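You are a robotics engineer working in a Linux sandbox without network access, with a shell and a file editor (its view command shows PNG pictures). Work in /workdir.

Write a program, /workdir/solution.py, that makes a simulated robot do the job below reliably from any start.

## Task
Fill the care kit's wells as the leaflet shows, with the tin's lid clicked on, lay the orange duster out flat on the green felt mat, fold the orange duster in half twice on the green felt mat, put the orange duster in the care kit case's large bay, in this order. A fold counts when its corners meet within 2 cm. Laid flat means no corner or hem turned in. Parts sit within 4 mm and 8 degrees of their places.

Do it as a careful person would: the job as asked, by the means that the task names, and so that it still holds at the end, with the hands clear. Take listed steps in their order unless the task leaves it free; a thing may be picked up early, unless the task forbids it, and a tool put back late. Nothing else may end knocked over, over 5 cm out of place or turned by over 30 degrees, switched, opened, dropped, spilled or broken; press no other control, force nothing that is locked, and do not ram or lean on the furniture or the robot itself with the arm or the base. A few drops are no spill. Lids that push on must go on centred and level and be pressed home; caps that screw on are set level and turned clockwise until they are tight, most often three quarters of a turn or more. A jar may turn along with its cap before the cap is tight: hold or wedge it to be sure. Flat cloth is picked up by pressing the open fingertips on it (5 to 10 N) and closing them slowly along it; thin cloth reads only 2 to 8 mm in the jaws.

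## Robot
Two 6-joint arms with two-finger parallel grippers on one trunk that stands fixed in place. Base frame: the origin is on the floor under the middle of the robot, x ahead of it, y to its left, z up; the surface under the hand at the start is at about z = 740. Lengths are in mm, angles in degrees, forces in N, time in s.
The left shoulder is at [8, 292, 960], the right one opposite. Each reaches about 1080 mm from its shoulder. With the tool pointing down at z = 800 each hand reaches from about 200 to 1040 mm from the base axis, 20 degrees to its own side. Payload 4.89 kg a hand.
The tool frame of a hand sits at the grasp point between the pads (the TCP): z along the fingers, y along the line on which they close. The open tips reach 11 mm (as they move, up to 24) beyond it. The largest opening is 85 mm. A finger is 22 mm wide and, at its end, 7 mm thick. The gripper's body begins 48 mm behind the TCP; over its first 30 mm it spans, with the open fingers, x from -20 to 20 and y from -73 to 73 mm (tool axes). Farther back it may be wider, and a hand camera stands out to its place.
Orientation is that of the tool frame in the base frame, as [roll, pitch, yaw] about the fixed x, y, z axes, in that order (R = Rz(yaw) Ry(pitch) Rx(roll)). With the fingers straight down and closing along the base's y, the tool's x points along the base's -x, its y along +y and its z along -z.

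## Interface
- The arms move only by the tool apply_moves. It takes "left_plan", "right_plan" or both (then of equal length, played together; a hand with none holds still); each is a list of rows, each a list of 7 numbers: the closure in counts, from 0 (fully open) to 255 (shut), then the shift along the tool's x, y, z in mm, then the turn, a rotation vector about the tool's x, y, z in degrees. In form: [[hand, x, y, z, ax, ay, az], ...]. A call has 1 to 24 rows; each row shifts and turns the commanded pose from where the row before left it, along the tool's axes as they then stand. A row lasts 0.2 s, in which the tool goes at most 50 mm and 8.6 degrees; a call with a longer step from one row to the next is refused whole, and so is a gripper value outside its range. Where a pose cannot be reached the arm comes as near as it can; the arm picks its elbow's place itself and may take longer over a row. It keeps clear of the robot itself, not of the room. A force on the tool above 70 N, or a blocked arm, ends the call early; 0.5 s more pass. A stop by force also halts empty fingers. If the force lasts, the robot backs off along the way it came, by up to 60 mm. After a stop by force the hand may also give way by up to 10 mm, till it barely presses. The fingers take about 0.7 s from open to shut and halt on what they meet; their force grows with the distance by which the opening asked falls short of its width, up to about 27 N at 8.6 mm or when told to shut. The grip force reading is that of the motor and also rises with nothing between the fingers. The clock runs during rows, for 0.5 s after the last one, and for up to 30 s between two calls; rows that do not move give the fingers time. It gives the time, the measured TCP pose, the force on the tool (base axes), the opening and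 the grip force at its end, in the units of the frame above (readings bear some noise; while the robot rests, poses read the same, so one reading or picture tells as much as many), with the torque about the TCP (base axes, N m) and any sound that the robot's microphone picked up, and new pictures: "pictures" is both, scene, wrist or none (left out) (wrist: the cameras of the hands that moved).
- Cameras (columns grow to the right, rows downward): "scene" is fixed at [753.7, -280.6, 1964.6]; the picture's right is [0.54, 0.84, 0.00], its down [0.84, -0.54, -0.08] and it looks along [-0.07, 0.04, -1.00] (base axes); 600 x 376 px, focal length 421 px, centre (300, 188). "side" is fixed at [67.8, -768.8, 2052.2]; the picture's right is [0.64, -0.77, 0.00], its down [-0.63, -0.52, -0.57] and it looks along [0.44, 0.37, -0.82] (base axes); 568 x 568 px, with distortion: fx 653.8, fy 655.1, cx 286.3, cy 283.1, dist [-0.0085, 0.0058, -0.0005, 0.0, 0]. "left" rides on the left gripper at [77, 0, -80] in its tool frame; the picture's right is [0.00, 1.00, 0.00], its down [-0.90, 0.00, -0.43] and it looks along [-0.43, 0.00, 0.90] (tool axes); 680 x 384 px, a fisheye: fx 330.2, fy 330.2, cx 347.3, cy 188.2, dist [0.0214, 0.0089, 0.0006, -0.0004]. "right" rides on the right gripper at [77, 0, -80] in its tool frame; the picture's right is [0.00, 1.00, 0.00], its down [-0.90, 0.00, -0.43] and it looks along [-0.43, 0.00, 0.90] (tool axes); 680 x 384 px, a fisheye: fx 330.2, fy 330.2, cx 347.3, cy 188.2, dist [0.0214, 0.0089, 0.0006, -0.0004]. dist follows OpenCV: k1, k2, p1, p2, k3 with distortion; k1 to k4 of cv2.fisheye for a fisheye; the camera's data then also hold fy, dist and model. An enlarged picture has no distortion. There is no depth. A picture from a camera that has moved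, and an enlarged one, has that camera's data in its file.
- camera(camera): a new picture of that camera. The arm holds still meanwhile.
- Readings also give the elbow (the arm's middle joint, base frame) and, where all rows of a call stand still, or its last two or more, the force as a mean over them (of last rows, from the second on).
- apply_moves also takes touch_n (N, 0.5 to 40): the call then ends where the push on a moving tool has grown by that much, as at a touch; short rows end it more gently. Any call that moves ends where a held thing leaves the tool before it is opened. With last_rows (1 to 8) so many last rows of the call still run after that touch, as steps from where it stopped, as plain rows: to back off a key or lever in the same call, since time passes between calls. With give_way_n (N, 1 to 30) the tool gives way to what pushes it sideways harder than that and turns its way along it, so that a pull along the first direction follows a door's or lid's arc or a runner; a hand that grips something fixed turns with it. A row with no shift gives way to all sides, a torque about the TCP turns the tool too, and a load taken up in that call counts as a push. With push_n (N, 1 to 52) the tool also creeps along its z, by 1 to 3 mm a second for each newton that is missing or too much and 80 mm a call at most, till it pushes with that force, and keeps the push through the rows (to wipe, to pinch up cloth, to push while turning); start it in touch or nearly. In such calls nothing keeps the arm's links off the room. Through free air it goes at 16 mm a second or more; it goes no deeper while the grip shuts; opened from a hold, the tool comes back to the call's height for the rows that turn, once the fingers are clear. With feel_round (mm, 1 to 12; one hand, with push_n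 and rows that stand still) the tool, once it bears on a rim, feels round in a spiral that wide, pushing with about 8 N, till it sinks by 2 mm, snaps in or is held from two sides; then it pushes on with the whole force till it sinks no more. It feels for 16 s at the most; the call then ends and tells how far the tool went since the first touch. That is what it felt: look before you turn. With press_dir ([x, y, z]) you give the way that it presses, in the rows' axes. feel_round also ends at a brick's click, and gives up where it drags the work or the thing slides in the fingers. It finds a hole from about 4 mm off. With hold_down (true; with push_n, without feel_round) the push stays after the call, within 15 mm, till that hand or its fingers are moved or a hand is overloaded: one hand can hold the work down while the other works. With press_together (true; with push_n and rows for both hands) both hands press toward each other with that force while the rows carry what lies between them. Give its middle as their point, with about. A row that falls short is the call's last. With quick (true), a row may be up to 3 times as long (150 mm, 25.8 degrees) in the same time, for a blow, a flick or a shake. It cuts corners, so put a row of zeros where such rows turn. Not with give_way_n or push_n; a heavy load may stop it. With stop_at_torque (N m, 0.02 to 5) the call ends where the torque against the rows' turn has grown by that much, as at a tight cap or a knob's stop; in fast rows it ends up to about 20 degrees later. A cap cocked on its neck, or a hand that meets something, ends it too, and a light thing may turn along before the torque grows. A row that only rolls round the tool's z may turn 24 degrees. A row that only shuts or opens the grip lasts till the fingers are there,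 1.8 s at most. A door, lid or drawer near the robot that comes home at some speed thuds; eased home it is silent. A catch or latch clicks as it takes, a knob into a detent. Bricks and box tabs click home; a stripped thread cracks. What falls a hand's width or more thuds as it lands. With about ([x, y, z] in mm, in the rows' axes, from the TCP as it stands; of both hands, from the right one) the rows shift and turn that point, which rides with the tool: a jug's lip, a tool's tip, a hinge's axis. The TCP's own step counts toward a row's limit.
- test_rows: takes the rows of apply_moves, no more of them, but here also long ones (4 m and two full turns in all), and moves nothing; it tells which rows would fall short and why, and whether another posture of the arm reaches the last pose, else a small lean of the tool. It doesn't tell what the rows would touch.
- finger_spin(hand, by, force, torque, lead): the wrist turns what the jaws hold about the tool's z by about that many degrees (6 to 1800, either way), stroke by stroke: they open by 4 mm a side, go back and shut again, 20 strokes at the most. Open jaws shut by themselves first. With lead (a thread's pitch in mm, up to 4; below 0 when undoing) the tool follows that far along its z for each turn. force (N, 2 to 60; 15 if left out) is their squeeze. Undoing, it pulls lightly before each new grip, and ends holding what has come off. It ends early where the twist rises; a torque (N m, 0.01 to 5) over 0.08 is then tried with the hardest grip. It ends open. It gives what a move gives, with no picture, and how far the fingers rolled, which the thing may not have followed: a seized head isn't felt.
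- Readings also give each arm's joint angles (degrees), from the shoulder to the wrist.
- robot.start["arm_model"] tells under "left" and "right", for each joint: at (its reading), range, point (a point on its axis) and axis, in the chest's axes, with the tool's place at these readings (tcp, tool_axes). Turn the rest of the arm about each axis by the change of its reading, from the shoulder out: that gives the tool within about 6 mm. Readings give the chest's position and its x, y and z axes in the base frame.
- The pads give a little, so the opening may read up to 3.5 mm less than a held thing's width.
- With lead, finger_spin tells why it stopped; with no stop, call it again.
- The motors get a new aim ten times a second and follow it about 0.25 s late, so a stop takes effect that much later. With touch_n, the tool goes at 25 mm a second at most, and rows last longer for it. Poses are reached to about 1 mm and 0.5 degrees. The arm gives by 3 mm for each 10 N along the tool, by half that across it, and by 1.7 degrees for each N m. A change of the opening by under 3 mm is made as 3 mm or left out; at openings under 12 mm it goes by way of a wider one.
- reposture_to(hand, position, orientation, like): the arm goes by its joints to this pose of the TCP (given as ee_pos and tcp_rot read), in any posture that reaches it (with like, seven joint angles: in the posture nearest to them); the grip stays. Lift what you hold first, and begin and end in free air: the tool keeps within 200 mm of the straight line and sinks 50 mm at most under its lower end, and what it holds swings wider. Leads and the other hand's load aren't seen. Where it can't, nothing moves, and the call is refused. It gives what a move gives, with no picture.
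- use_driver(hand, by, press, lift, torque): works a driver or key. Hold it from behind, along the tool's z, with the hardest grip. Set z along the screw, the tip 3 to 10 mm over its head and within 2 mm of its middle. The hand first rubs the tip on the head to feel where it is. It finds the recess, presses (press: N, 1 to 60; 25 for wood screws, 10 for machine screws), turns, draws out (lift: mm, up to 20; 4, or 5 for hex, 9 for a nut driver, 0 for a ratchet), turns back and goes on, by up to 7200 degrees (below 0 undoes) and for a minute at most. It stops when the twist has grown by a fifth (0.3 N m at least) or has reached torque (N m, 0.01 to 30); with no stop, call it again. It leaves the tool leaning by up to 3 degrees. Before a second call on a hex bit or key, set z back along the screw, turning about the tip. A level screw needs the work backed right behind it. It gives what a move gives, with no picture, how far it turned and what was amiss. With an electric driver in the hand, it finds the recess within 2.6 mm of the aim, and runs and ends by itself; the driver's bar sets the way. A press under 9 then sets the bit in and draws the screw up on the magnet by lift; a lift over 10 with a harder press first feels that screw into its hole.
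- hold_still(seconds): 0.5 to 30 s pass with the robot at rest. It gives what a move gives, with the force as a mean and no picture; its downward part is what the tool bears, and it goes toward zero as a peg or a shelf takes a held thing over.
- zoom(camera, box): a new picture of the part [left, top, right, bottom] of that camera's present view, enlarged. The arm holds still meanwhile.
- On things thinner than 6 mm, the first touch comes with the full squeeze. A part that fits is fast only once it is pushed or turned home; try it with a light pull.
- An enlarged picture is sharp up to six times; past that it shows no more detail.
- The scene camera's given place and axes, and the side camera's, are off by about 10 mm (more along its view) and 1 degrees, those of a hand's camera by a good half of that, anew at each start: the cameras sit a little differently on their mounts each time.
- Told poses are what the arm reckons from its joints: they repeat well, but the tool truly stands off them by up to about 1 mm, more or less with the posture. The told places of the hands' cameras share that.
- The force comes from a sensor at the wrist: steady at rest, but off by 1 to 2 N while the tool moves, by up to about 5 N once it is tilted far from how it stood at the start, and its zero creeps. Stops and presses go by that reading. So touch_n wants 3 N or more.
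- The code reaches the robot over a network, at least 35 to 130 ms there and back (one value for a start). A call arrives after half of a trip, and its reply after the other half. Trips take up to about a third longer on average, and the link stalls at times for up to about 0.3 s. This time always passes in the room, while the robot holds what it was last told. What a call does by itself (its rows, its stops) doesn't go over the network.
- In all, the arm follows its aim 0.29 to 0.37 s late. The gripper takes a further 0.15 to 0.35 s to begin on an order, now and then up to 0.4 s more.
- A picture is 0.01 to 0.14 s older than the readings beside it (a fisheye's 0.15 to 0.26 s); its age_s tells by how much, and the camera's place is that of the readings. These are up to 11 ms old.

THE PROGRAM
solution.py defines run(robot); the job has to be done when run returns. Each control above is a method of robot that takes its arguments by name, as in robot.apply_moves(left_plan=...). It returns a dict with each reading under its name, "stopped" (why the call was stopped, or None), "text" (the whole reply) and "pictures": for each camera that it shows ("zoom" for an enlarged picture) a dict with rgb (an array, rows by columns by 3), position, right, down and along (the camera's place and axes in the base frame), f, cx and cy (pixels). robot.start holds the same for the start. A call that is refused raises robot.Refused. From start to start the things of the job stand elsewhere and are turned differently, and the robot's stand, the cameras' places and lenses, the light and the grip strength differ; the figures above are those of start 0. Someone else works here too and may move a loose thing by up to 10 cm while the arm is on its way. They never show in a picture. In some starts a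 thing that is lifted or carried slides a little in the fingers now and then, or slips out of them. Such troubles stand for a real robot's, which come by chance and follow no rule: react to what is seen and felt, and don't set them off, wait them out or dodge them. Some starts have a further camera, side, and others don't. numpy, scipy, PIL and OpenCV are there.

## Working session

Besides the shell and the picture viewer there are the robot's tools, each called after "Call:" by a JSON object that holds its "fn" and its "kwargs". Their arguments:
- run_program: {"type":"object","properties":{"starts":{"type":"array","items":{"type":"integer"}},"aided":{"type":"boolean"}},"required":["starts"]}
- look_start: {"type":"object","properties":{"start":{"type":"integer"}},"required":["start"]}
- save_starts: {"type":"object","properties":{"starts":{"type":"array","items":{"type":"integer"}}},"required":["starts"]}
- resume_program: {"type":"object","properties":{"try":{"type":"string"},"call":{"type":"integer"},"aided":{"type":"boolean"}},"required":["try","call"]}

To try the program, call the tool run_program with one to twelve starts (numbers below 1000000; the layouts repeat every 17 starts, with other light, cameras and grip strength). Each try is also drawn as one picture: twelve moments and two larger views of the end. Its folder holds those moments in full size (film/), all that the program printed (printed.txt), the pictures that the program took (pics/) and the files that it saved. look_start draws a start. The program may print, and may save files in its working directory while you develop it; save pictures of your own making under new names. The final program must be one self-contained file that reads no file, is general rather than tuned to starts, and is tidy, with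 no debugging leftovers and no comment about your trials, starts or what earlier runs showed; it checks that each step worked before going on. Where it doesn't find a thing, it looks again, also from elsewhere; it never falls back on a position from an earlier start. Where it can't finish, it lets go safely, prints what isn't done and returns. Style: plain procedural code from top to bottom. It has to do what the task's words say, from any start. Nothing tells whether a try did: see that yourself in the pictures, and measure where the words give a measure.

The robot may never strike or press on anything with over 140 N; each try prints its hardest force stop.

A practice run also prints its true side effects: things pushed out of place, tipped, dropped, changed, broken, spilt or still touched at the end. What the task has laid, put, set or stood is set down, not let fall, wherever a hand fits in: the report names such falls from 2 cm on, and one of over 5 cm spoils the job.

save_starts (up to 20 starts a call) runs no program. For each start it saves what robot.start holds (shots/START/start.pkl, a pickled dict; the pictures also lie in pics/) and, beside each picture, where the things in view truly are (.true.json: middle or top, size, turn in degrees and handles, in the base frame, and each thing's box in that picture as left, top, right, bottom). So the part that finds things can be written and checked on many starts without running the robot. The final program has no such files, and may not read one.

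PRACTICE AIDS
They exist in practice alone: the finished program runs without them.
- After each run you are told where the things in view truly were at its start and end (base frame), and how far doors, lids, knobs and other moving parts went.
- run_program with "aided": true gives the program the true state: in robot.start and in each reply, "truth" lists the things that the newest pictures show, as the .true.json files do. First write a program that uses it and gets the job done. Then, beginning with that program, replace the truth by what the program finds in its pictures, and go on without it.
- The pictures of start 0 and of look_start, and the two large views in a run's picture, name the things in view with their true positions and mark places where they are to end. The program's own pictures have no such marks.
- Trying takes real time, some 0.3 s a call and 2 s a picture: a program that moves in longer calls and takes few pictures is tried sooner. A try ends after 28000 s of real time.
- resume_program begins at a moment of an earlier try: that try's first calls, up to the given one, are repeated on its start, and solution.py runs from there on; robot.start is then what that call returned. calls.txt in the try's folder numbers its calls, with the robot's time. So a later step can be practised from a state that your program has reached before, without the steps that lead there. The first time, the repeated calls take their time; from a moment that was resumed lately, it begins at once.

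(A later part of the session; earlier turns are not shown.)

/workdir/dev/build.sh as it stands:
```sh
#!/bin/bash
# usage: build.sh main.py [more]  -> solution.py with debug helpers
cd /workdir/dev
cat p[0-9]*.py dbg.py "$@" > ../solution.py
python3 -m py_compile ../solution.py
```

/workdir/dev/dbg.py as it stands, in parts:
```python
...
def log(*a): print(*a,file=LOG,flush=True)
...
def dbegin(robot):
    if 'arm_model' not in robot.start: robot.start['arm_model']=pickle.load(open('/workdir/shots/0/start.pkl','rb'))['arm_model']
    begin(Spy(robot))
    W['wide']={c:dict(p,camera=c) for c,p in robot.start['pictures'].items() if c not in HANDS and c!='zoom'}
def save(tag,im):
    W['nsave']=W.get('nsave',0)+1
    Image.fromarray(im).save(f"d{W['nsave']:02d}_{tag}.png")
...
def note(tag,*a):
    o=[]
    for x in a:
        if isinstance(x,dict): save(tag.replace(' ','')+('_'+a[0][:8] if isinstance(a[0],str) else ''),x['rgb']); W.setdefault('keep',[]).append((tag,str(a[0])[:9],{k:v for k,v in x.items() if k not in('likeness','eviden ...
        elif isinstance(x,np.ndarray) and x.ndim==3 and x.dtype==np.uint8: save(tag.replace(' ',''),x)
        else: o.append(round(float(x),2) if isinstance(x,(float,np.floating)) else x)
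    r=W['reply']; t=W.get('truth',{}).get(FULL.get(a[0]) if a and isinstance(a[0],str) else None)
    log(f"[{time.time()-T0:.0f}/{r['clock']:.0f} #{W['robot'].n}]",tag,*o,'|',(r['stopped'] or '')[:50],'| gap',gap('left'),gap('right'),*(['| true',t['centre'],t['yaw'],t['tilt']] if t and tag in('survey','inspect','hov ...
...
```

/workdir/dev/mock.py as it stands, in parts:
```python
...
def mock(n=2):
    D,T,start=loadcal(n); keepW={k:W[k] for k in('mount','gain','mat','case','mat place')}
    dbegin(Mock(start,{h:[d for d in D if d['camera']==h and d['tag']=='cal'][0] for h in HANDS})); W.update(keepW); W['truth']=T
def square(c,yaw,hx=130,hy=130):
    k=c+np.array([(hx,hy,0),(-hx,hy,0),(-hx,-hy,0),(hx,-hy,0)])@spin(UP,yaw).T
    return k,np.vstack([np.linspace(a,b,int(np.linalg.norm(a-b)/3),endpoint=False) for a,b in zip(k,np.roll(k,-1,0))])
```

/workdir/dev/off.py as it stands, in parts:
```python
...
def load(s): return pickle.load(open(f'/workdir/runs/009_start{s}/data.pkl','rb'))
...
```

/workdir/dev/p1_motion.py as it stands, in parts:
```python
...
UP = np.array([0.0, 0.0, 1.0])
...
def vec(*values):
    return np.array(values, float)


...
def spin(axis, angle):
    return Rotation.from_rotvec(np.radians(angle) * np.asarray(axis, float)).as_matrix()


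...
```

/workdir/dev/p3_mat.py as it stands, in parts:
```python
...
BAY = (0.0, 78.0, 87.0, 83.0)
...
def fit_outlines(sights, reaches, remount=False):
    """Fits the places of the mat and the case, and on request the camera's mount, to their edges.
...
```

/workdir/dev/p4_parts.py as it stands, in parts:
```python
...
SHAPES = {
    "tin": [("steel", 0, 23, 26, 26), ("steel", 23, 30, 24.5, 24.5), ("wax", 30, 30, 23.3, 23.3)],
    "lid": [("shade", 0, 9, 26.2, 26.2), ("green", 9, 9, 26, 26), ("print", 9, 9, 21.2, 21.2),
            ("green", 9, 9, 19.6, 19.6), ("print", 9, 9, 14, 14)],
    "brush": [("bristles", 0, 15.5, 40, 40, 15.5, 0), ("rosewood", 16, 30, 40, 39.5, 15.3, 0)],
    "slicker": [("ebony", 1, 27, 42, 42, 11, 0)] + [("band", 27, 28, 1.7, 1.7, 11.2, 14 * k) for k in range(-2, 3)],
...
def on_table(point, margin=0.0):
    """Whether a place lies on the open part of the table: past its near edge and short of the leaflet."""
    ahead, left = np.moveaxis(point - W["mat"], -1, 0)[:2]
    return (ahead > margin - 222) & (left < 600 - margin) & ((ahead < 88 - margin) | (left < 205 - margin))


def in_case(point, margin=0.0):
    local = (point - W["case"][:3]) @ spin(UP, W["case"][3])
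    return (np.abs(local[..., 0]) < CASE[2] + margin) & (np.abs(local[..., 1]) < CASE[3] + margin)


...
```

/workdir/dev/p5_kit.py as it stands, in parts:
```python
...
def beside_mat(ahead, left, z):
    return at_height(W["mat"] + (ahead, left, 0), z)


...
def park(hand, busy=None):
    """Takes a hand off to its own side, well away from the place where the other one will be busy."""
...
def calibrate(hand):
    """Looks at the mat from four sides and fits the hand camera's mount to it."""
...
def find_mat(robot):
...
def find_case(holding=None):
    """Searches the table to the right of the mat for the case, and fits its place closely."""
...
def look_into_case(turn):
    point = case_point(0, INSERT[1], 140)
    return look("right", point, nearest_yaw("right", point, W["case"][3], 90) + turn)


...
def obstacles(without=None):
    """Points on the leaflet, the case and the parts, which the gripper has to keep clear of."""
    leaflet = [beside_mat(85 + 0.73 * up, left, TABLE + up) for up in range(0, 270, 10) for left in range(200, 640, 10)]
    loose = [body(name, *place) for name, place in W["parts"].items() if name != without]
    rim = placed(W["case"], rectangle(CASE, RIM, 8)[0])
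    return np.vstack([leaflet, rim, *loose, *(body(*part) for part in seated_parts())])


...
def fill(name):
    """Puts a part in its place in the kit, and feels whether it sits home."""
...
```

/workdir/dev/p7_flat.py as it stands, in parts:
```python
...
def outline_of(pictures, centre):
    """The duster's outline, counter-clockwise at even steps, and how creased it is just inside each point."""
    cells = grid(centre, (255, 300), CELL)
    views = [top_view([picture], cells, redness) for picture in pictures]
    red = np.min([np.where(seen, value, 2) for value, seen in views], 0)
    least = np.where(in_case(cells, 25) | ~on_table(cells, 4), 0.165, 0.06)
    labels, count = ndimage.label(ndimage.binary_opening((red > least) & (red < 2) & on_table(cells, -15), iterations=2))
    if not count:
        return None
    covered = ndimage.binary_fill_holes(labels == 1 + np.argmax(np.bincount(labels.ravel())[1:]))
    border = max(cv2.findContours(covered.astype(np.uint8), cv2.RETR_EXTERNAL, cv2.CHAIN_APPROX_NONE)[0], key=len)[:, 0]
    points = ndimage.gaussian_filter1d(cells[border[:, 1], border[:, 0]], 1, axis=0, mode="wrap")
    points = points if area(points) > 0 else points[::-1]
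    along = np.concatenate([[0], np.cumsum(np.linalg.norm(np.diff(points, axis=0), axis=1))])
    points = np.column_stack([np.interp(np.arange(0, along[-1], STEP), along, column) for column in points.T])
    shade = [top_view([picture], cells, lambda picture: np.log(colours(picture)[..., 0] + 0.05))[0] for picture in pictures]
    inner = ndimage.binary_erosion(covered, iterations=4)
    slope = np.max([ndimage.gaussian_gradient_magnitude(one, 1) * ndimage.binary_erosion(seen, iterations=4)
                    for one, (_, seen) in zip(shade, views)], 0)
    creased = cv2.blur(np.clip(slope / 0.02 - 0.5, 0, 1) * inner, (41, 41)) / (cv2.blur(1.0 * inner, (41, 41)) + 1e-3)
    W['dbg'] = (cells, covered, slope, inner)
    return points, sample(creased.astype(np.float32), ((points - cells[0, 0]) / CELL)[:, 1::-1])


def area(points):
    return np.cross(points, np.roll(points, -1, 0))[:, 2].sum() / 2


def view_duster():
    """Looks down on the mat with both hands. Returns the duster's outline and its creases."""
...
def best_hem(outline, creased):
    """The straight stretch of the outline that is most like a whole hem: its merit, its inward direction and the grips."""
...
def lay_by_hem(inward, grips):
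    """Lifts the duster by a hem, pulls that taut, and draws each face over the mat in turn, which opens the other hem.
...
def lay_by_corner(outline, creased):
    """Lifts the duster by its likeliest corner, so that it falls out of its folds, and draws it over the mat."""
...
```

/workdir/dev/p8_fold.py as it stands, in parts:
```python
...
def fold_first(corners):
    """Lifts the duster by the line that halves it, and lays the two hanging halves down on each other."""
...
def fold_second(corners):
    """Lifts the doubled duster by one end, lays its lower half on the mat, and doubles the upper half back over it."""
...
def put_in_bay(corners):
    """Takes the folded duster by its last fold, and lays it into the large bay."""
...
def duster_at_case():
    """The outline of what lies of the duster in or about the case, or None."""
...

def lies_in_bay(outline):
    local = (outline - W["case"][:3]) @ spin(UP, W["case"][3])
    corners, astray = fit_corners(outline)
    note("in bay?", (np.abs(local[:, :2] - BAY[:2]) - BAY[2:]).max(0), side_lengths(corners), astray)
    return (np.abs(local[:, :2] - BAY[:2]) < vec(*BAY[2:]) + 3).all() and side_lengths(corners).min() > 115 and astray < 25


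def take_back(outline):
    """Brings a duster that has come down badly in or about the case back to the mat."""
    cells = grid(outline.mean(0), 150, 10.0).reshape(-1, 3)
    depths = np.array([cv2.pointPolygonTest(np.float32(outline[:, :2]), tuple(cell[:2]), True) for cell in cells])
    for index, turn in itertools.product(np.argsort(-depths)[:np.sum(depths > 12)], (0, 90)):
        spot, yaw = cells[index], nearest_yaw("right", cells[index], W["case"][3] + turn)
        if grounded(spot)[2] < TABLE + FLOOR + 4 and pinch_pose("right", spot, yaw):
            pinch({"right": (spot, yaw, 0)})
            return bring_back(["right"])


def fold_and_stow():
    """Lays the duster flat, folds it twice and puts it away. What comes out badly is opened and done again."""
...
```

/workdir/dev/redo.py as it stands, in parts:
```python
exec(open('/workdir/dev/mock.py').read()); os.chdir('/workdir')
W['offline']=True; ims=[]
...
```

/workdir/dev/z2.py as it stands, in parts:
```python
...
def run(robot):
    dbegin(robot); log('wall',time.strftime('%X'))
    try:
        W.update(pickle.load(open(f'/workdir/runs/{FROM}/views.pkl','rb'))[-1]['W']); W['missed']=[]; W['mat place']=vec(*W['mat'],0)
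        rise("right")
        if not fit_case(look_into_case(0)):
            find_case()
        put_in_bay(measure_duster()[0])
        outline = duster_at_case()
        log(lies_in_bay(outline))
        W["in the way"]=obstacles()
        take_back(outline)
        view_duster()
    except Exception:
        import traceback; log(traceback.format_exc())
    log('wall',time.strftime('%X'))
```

View /workdir/pics/a.png

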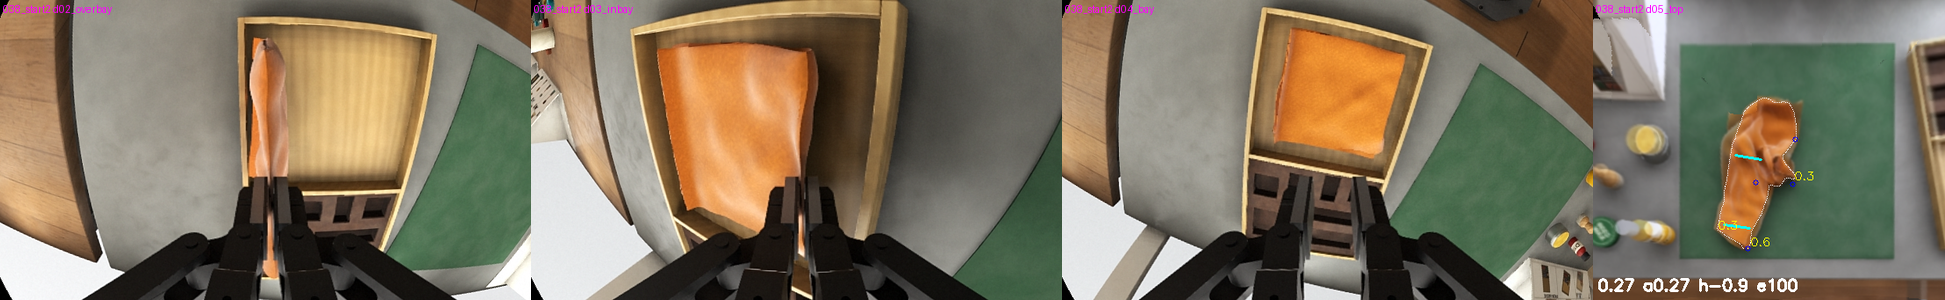

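```bash
cd /workdir; ls runs/038_start2/pics | head -40; cat > /tmp/r.py <<'EOF'
import numpy as np, glob
from PIL import Image
ims=[]
import matplotlib
EOF
python3 - <<'EOF'
import numpy as np, glob, pickle, cv2
from PIL import Image
W=pickle.load(open('/workdir/runs/020_start2/views.pkl','rb'))[-1]['W']
fs=sorted(glob.glob('/workdir/runs/038_start2/pics/*right.png'))
print(fs)
out=[]
for f in fs[4:7]:
    rgb=cv2.GaussianBlur(np.array(Image.open(f).convert('RGB')).astype(np.float32),(3,3),0.6)*W['gain']['right']
    red=(rgb[...,0]-rgb[...,1])/(rgb.sum(-1)+0.15)
    c=cv2.applyColorMap(np.uint8(np.clip(red/0.3,0,1)*255),cv2.COLORMAP_JET)[...,::-1].copy()
    c[(red>0.16)&(red<0.17)]=255
    out.append(np.vstack([np.array(Image.open(f).convert('RGB')),c]))
Image.fromarray(np.hstack(out)).save('/workdir/pics/a.png')
EOF
```

```text
153_right.json
153_right.png
155_right.json
155_right.png
158_left.json
158_left.png
159_right.json
159_right.png
170_right.json
170_right.png
172_right.json
172_right.png
178_right.json
178_right.png
180_right.json
180_right.png
181_right.json
181_right.png
194_left.json
194_left.png
195_right.json
195_right.png
['/workdir/runs/038_start2/pics/153_right.png', '/workdir/runs/038_start2/pics/155_right.png', '/workdir/runs/038_start2/pics/159_right.png', '/workdir/runs/038_start2/pics/170_right.png', '/workdir/runs/038_start2/pics/172_right.png', '/workdir/runs/038_start2/pics/178_right.png', '/workdir/runs/038_start2/pics/180_right.png', '/workdir/runs/038_start2/pics/181_right.png', '/workdir/runs/038_start2/pics/195_right.png']
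```

View /workdir/pics/a.png

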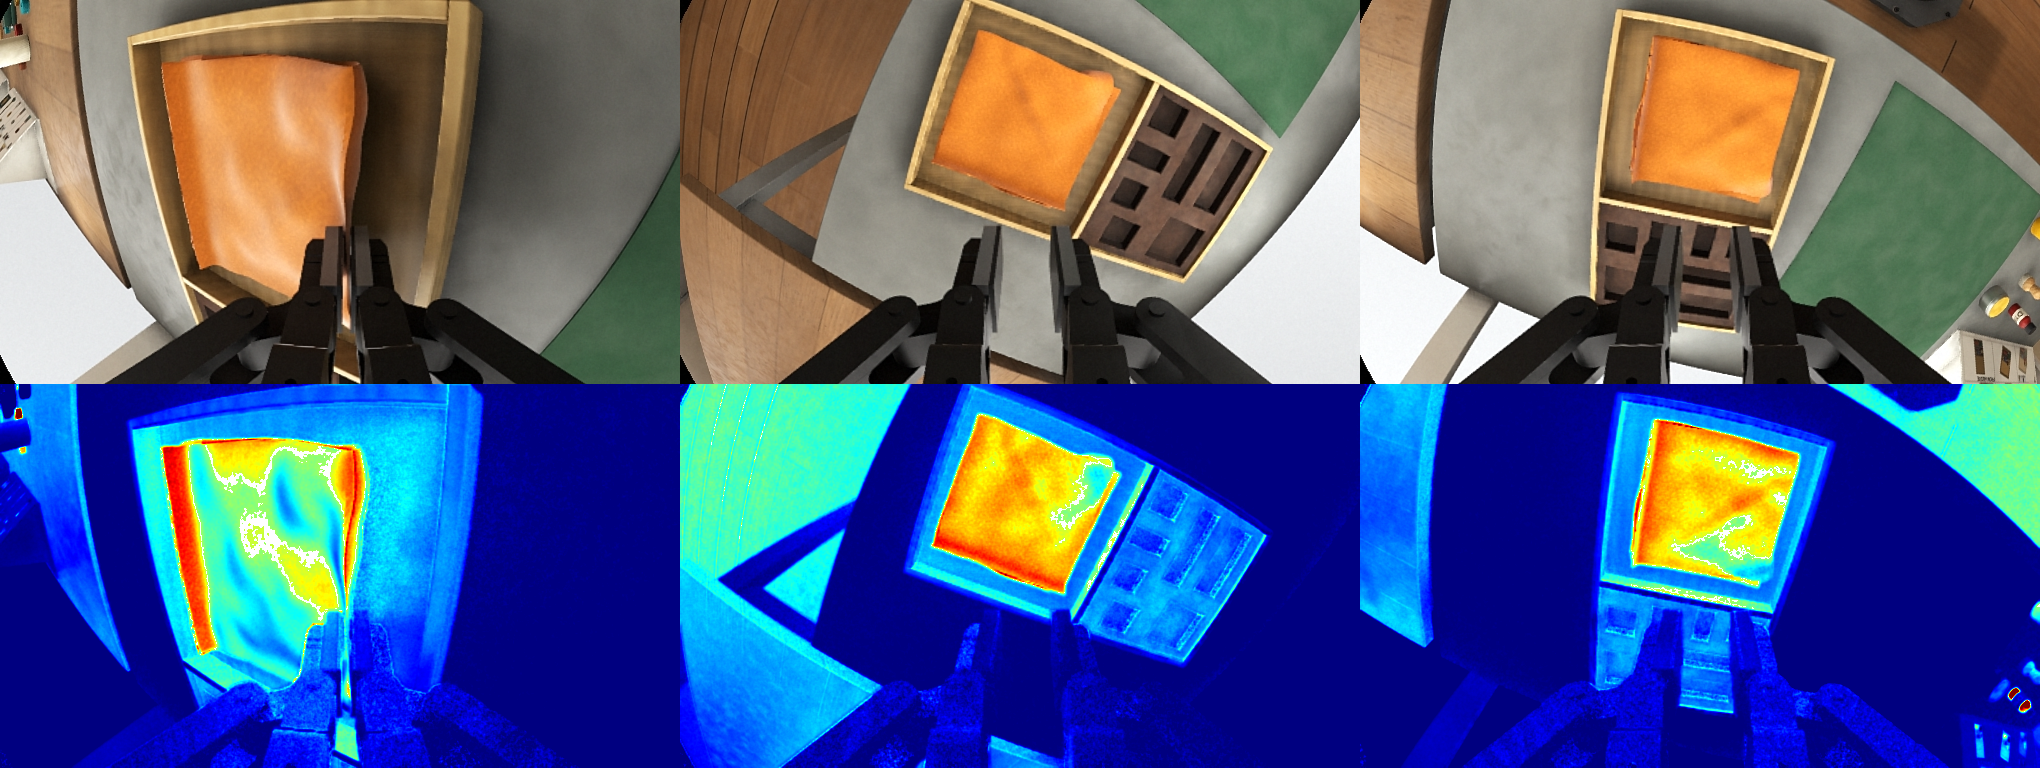

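```bash
cd /workdir; python3 - <<'EOF'
import numpy as np, glob, pickle, cv2
from PIL import Image
W=pickle.load(open('/workdir/runs/020_start2/views.pkl','rb'))[-1]['W']
fs=sorted(glob.glob('/workdir/runs/038_start2/pics/*right.png'))
out=[]
for f in fs[4:7]:
    rgb=cv2.GaussianBlur(np.array(Image.open(f).convert('RGB')).astype(np.float32),(3,3),0.6)*W['gain']['right']
    red=(rgb[...,0]-rgb[...,1])/(rgb.sum(-1)+0.15); yel=(rgb[...,1]-rgb[...,2])/(rgb.sum(-1)+0.15)
    r=red/np.maximum(yel,0.01)
    c=cv2.applyColorMap(np.uint8(np.clip(r/2,0,1)*255),cv2.COLORMAP_JET)[...,::-1].copy()
    c[(red+yel<0.16)]=0
    out.append(c)
    print([ (round(float(red[v,u]),3),round(float(yel[v,u]),3)) for u,v in ((340,120),(380,180),(380,190),(270,100),(420,120))])
Image.fromarray(np.hstack(out)).save('/workdir/pics/a.png')
EOF
```

```text
[(0.164, 0.133), (0.095, 0.102), (0.103, 0.106), (0.143, 0.116), (0.096, 0.098)]
[(0.21, 0.19), (0.205, 0.188), (0.213, 0.178), (0.1, 0.11), (0.219, 0.183)]
[(0.187, 0.195), (0.14, 0.19), (0.099, 0.116), (0.081, 0.09), (0.169, 0.202)]
```

View /workdir/pics/a.png

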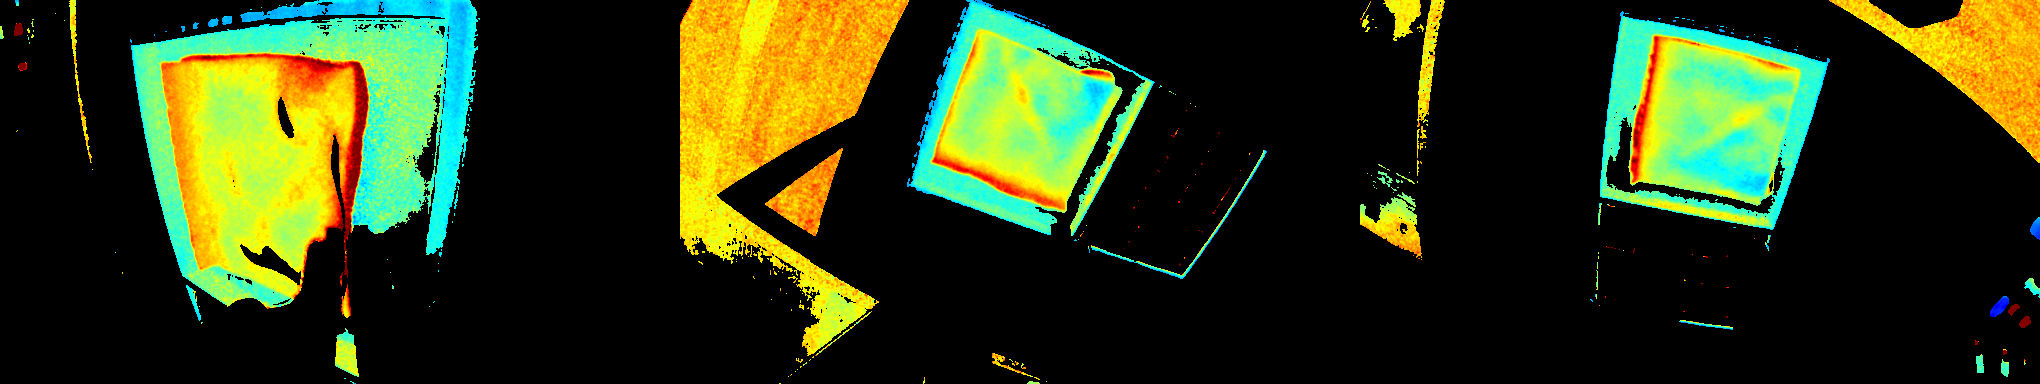

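```bash
cd /workdir/dev; python3 - <<'EOF'
s=open('p7_flat.py').read()
s=s.replace('''    red = np.min([np.where(seen, value, 2) for value, seen in views], 0)
    least = np.where(in_case(cells, 25) | ~on_table(cells, 4), 0.165, 0.06)
    labels, count = ndimage.label(ndimage.binary_opening((red > least) & (red < 2) & on_table(cells, -15), iterations=2))
''','''    palest, reddest = np.min([np.where(seen, value, 2) for value, seen in views], 0), np.max([value for value, _ in views], 0)
    orange = np.where(in_case(cells, 25), reddest > 0.165, (palest > np.where(on_table(cells, 4), 0.06, 0.165)) & (palest < 2))
    labels, count = ndimage.label(ndimage.binary_opening(orange & on_table(cells, -15), iterations=2))
''')
open('p7_flat.py','w').write(s)
s=open('p8_fold.py').read()
a=s.index('def lies_in_bay'); b=s.index('def take_back')
s=s[:a]+'''def lies_in_bay(outline):
    """Whether this is the outline of the folded duster, spread out and wholly within the bay's walls."""
    local = ((outline - W["case"][:3]) @ spin(UP, W["case"][3]))[:, :2] - BAY[:2]
    note("in bay?", np.abs(local).max(0) - BAY[2:], np.ptp(local, axis=0), area(outline) / 135 ** 2)
    return (np.abs(local) < vec(*BAY[2:]) + 8).all() and np.ptp(local, axis=0).min() > 110


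'''+s[b:]
open('p8_fold.py','w').write(s)
EOF
cat > p9_main.py <<'EOF'


# ---------------------------------------------------------------- the job

def find_things(robot):
    """Finds the mat and the case, and fits the hand cameras' mounts to them."""
    find_mat(robot)
    park("right")
    calibrate("left")
    park("left")
    pictures = calibrate("right")
    find_case()
    sights = [("mat", picture) for picture in pictures] + [("case", look_into_case(turn)) for turn in (0, -90, 90)]
    fit_outlines(sights, (7, 4, 2, 2), remount=True)
EOF
cat > f1.py <<'EOF'
ROUNDS=9; TRIES=2
def run(robot):
    dbegin(robot); log('wall',time.strftime('%X'))
    try:
        find_things(robot)
        for name in SHAPES: fill(name)
        log('KIT DONE',time.strftime('%X'), W['robot'].n, W['reply']['clock'])
        pickle.dump({k:v for k,v in W.items() if k in('mount','gain','case','filled','parts','clicks','tin','mat','mat place')},open('state.pkl','wb'))
        fold_and_stow()
        log('ALL DONE')
    except Unfinished as e: log('UNFINISHED',e)
    except Exception:
        import traceback; log(traceback.format_exc())
    finally: pickle.dump(W.get('keep'),open('keep.pkl','wb'))
    log('wall',time.strftime('%X'))
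EOF
./build.sh f1.py; cat mock.py; cat brief; df -h /workdir | tail -1; nproc
```

```text
exec(open('/workdir/dev/off.py').read())
import os; os.makedirs('/tmp/mock',exist_ok=True); os.chdir('/tmp/mock')
exec(open('/workdir/dev/dbg.py').read())
class Mock:
    Refused=RuntimeError
    def __init__(s,start,pics):
        s.start=start; s.r={k:v for k,v in start.items() if k!='pictures'}; s.pics=pics; s.n=0; s.worst={}; s.r['clock']=0
    def apply_moves(s,**k):
        for h in HANDS:
            rows=k.get(h+'_plan')
            if rows is None: continue
            assert 1<=len(rows)<=24
            p=np.array(s.r[h+'_ee_pos'],float); R=Rotation.from_euler('xyz',s.r[h+'_tcp_rot'],degrees=True).as_matrix()
            for row in rows:
                lim=3 if k.get('quick') else 1
                assert 0<=row[0]<=255 and np.linalg.norm(row[1:4])<=50*lim and np.linalg.norm(row[4:])<=8.6*lim,row
                p=p+R@row[1:4]; R=R@Rotation.from_rotvec(row[4:],degrees=True).as_matrix()
                sl=slack(h,p,R)
                if sl<3: print('REACH',h,(p-W['mat']).round(),round(sl))
            s.r[h+'_ee_pos']=p; s.r[h+'_tcp_rot']=Rotation.from_matrix(R).as_euler('xyz',degrees=True)
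            s.r[h+'_finger_gap']=max(2.0,float(np.interp(row[0],[0,40,80,120,160,200,241,255],[85,72.4,58.4,45.2,32.4,18.5,4,0])))
        s.r['clock']+=1; s.r['stopped']=None; s.r['text']=''
        return dict(s.r)
    def camera(s,camera): return dict(s.r,pictures={camera:s.pics[camera]})
def mock(n=2):
    D,T,start=loadcal(n); keepW={k:W[k] for k in('mount','gain','mat','case','mat place')}
    dbegin(Mock(start,{h:[d for d in D if d['camera']==h and d['tag']=='cal'][0] for h in HANDS})); W.update(keepW); W['truth']=T
def square(c,yaw,hx=130,hy=130):
    k=c+np.array([(hx,hy,0),(-hx,hy,0),(-hx,-hy,0),(hx,-hy,0)])@spin(UP,yaw).T
    return k,np.vstack([np.linspace(a,b,int(np.linalg.norm(a-b)/3),endpoint=False) for a,b in zip(k,np.roll(k,-1,0))])
#!/bin/bash
for d in "$@"; do echo "== $d"; grep -E "corner|pinch|stretch|blocked|drawn|fold|UNFIN|Error" runs/$d/log.txt | sed -E "s/^\[[^]]*\] //; s/\| stopped[^|]*\|?/|/; s/\|[ ]*\|? ?gap/g/; s/[(),']//g; s/\.0//g; s/ g 8[45][.0-9]* 8[45][.0-9]*//; s/right/R/g; s/left/L/g; s/pinch //; s/ (2[3-8])\]/]/g" | cut -c1-90| paste -sd';' | cut -c1-1100; done
/dev/vda        252G  4.4G   77G   6% /
2
```

```bash
cd /workdir/dev; cat off.py | head -30; cat > /tmp/a.py <<'EOF'
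exec(open('/workdir/dev/mock.py').read())
import glob, traceback
ROUNDS=3; TRIES=1
def show(*a): pass
def cl(*a): pass
mock(2)
n=0
for f in sorted(glob.glob('/workdir/runs/020_start*/views.pkl')):
    V=pickle.load(open(f,'rb'))
    for v in V[:4]:
        W.update(v['W']); W['missed']=[]; W['mat place']=vec(*W['mat'],0)
        W['filled']=list(SHAPES); W['parts']={}
        W['robot'].r.pics={p['camera']:p for p in v['pictures']}
        t=time.time()
        try:
            W["in the way"]=obstacles()
            outline,creased=view_duster()
            merit,inward,grips=best_hem(outline,creased)
            print(f.split('/')[3],round(area(outline)/270**2,2),round(merit,2),flush=True)
            if grips: lay_by_hem(inward,grips)
            view_duster()
            lay_by_corner(outline,creased)
        except Exception: traceback.print_exc()
    n+=1
    k,o=square(beside_mat(-35,25,745),5,135,135)
    view_duster(); fold_first(k)
    k,o=square(beside_mat(-65,25,745),20,68,135)
    view_duster(); fold_second(k)
    k,o=square(beside_mat(-95,70,745),0,68,68)
    view_duster(); put_in_bay(k); duster_at_case()
EOF
python3 /tmp/a.py 2>&1 | awk '/REACH/{c++; if(c>3) next} !/REACH/{c=0} {print}' | head -120
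```

```text
import sys,pickle,glob,json,time
for f in sorted(glob.glob('/workdir/dev/p[0-9]*.py')): exec(open(f).read())
from PIL import Image
np.set_printoptions(suppress=True,linewidth=200,precision=2)
W['mount']={}; W['gain']={}
STARTS=[17,2,3,4,5,8,9,11,12,13,14,24]
def load(s): return pickle.load(open(f'/workdir/runs/009_start{s}/data.pkl','rb'))
def loadcal(s):
    W.update(pickle.load(open(f'/workdir/dev/cal{s}.pkl','rb'))); return load(s)
def montage(ims,cols,out,scale=1):
    ims=[i if i.dtype==np.uint8 else np.clip(i*255,0,255).astype(np.uint8) for i in ims]
    h=max(i.shape[0] for i in ims); w=max(i.shape[1] for i in ims)
    rows=-(-len(ims)//cols); M=np.zeros((rows*h,cols*w,3),np.uint8)
    for k,i in enumerate(ims):
        if i.ndim==2: i=np.dstack([i]*3)
        M[k//cols*h:k//cols*h+i.shape[0],k%cols*w:k%cols*w+i.shape[1]]=i
    if scale!=1: M=cv2.resize(M,None,fx=scale,fy=scale,interpolation=cv2.INTER_AREA if scale<1 else cv2.INTER_CUBIC)
    Image.fromarray(M).save('/workdir/pics/'+out)
def truths(s):
    T={}
    for f in glob.glob(f'/workdir/shots/{s}/pics/*.true.json'):
        j=json.load(open(f))
        for t in (j if isinstance(j,list) else j.get('things',j)): T[t['name']]=t
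    return T
W['base']={'left':vec(60,420,960),'right':vec(60,-420,960)}
FULL=dict(tin='beeswax tin',lid='beeswax tin lid',brush='buffing brush',slicker='edge slicker',eraser='suede eraser',dauber='wool dauber',dye='leather dye bottle',oil='leather oil bottle')
def tpose(T,n):
    t=T[FULL[n]]; return vec(*t['centre'][:2],t['foot_top_z'][0]), t['yaw']+(90 if n=='eraser' else 0)
020_start0 0.25 -0.96
020_start0 0.28 -0.66
REACH left [-26. -59.  13.] -3
REACH left [-26. -59.  13.] -3
REACH left [-26. -59.  13.] -3
020_start0 0.35 -0.36
020_start0 0.22 -1.22
020_start1 0.22 -0.5
020_start1 0.37 -0.14
020_start1 0.22 -0.88
020_start1 0.38 -0.11
020_start10 0.26 -1.06
020_start10 0.42 0.21
020_start10 0.44 0.29
020_start10 0.44 0.3
020_start13 0.26 -0.75
020_start13 0.56 0.78
020_start13 0.62 0.54
020_start13 0.86 0.8
020_start15 0.28 -0.79
020_start15 0.36 -0.42
020_start15 0.35 -0.18
020_start15 0.18 -1.41
020_start2 0.27 -0.88
020_start2 0.37 -0.4
020_start2 0.65 1.36
020_start2 0.72 1.39
020_start3 0.35 -0.11
020_start3 0.35 0.43
020_start3 0.3 -0.25
020_start3 0.28 -0.4
020_start4 0.22 -1.05
020_start4 0.26 -0.78
020_start4 0.48 0.15
020_start4 0.72 0.58
REACH left [ 14. 128.  36.] 1
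REACH left [ 21. 128.  42.] -6
REACH left [ 29. 128.  48.] -13
020_start5 0.29 -0.83
020_start5 0.3 -0.72
020_start5 0.45 -0.45
020_start5 0.41 -0.76
020_start6 0.27 -1.05
020_start6 0.34 0.06
020_start6 0.34 -0.52
020_start6 0.32 -0.09
020_start7 0.28 -1.0
020_start7 0.47 -0.04
020_start7 0.25 0.05
020_start7 0.33 -0.91
020_start9 0.22 -0.95
020_start9 0.45 0.54
020_start9 0.57 0.48
020_start9 0.8 1.51
REACH left [63. 56. 13.] 1
REACH left [63. 56. 13.] 1
REACH left [63. 56. 13.] 1
```

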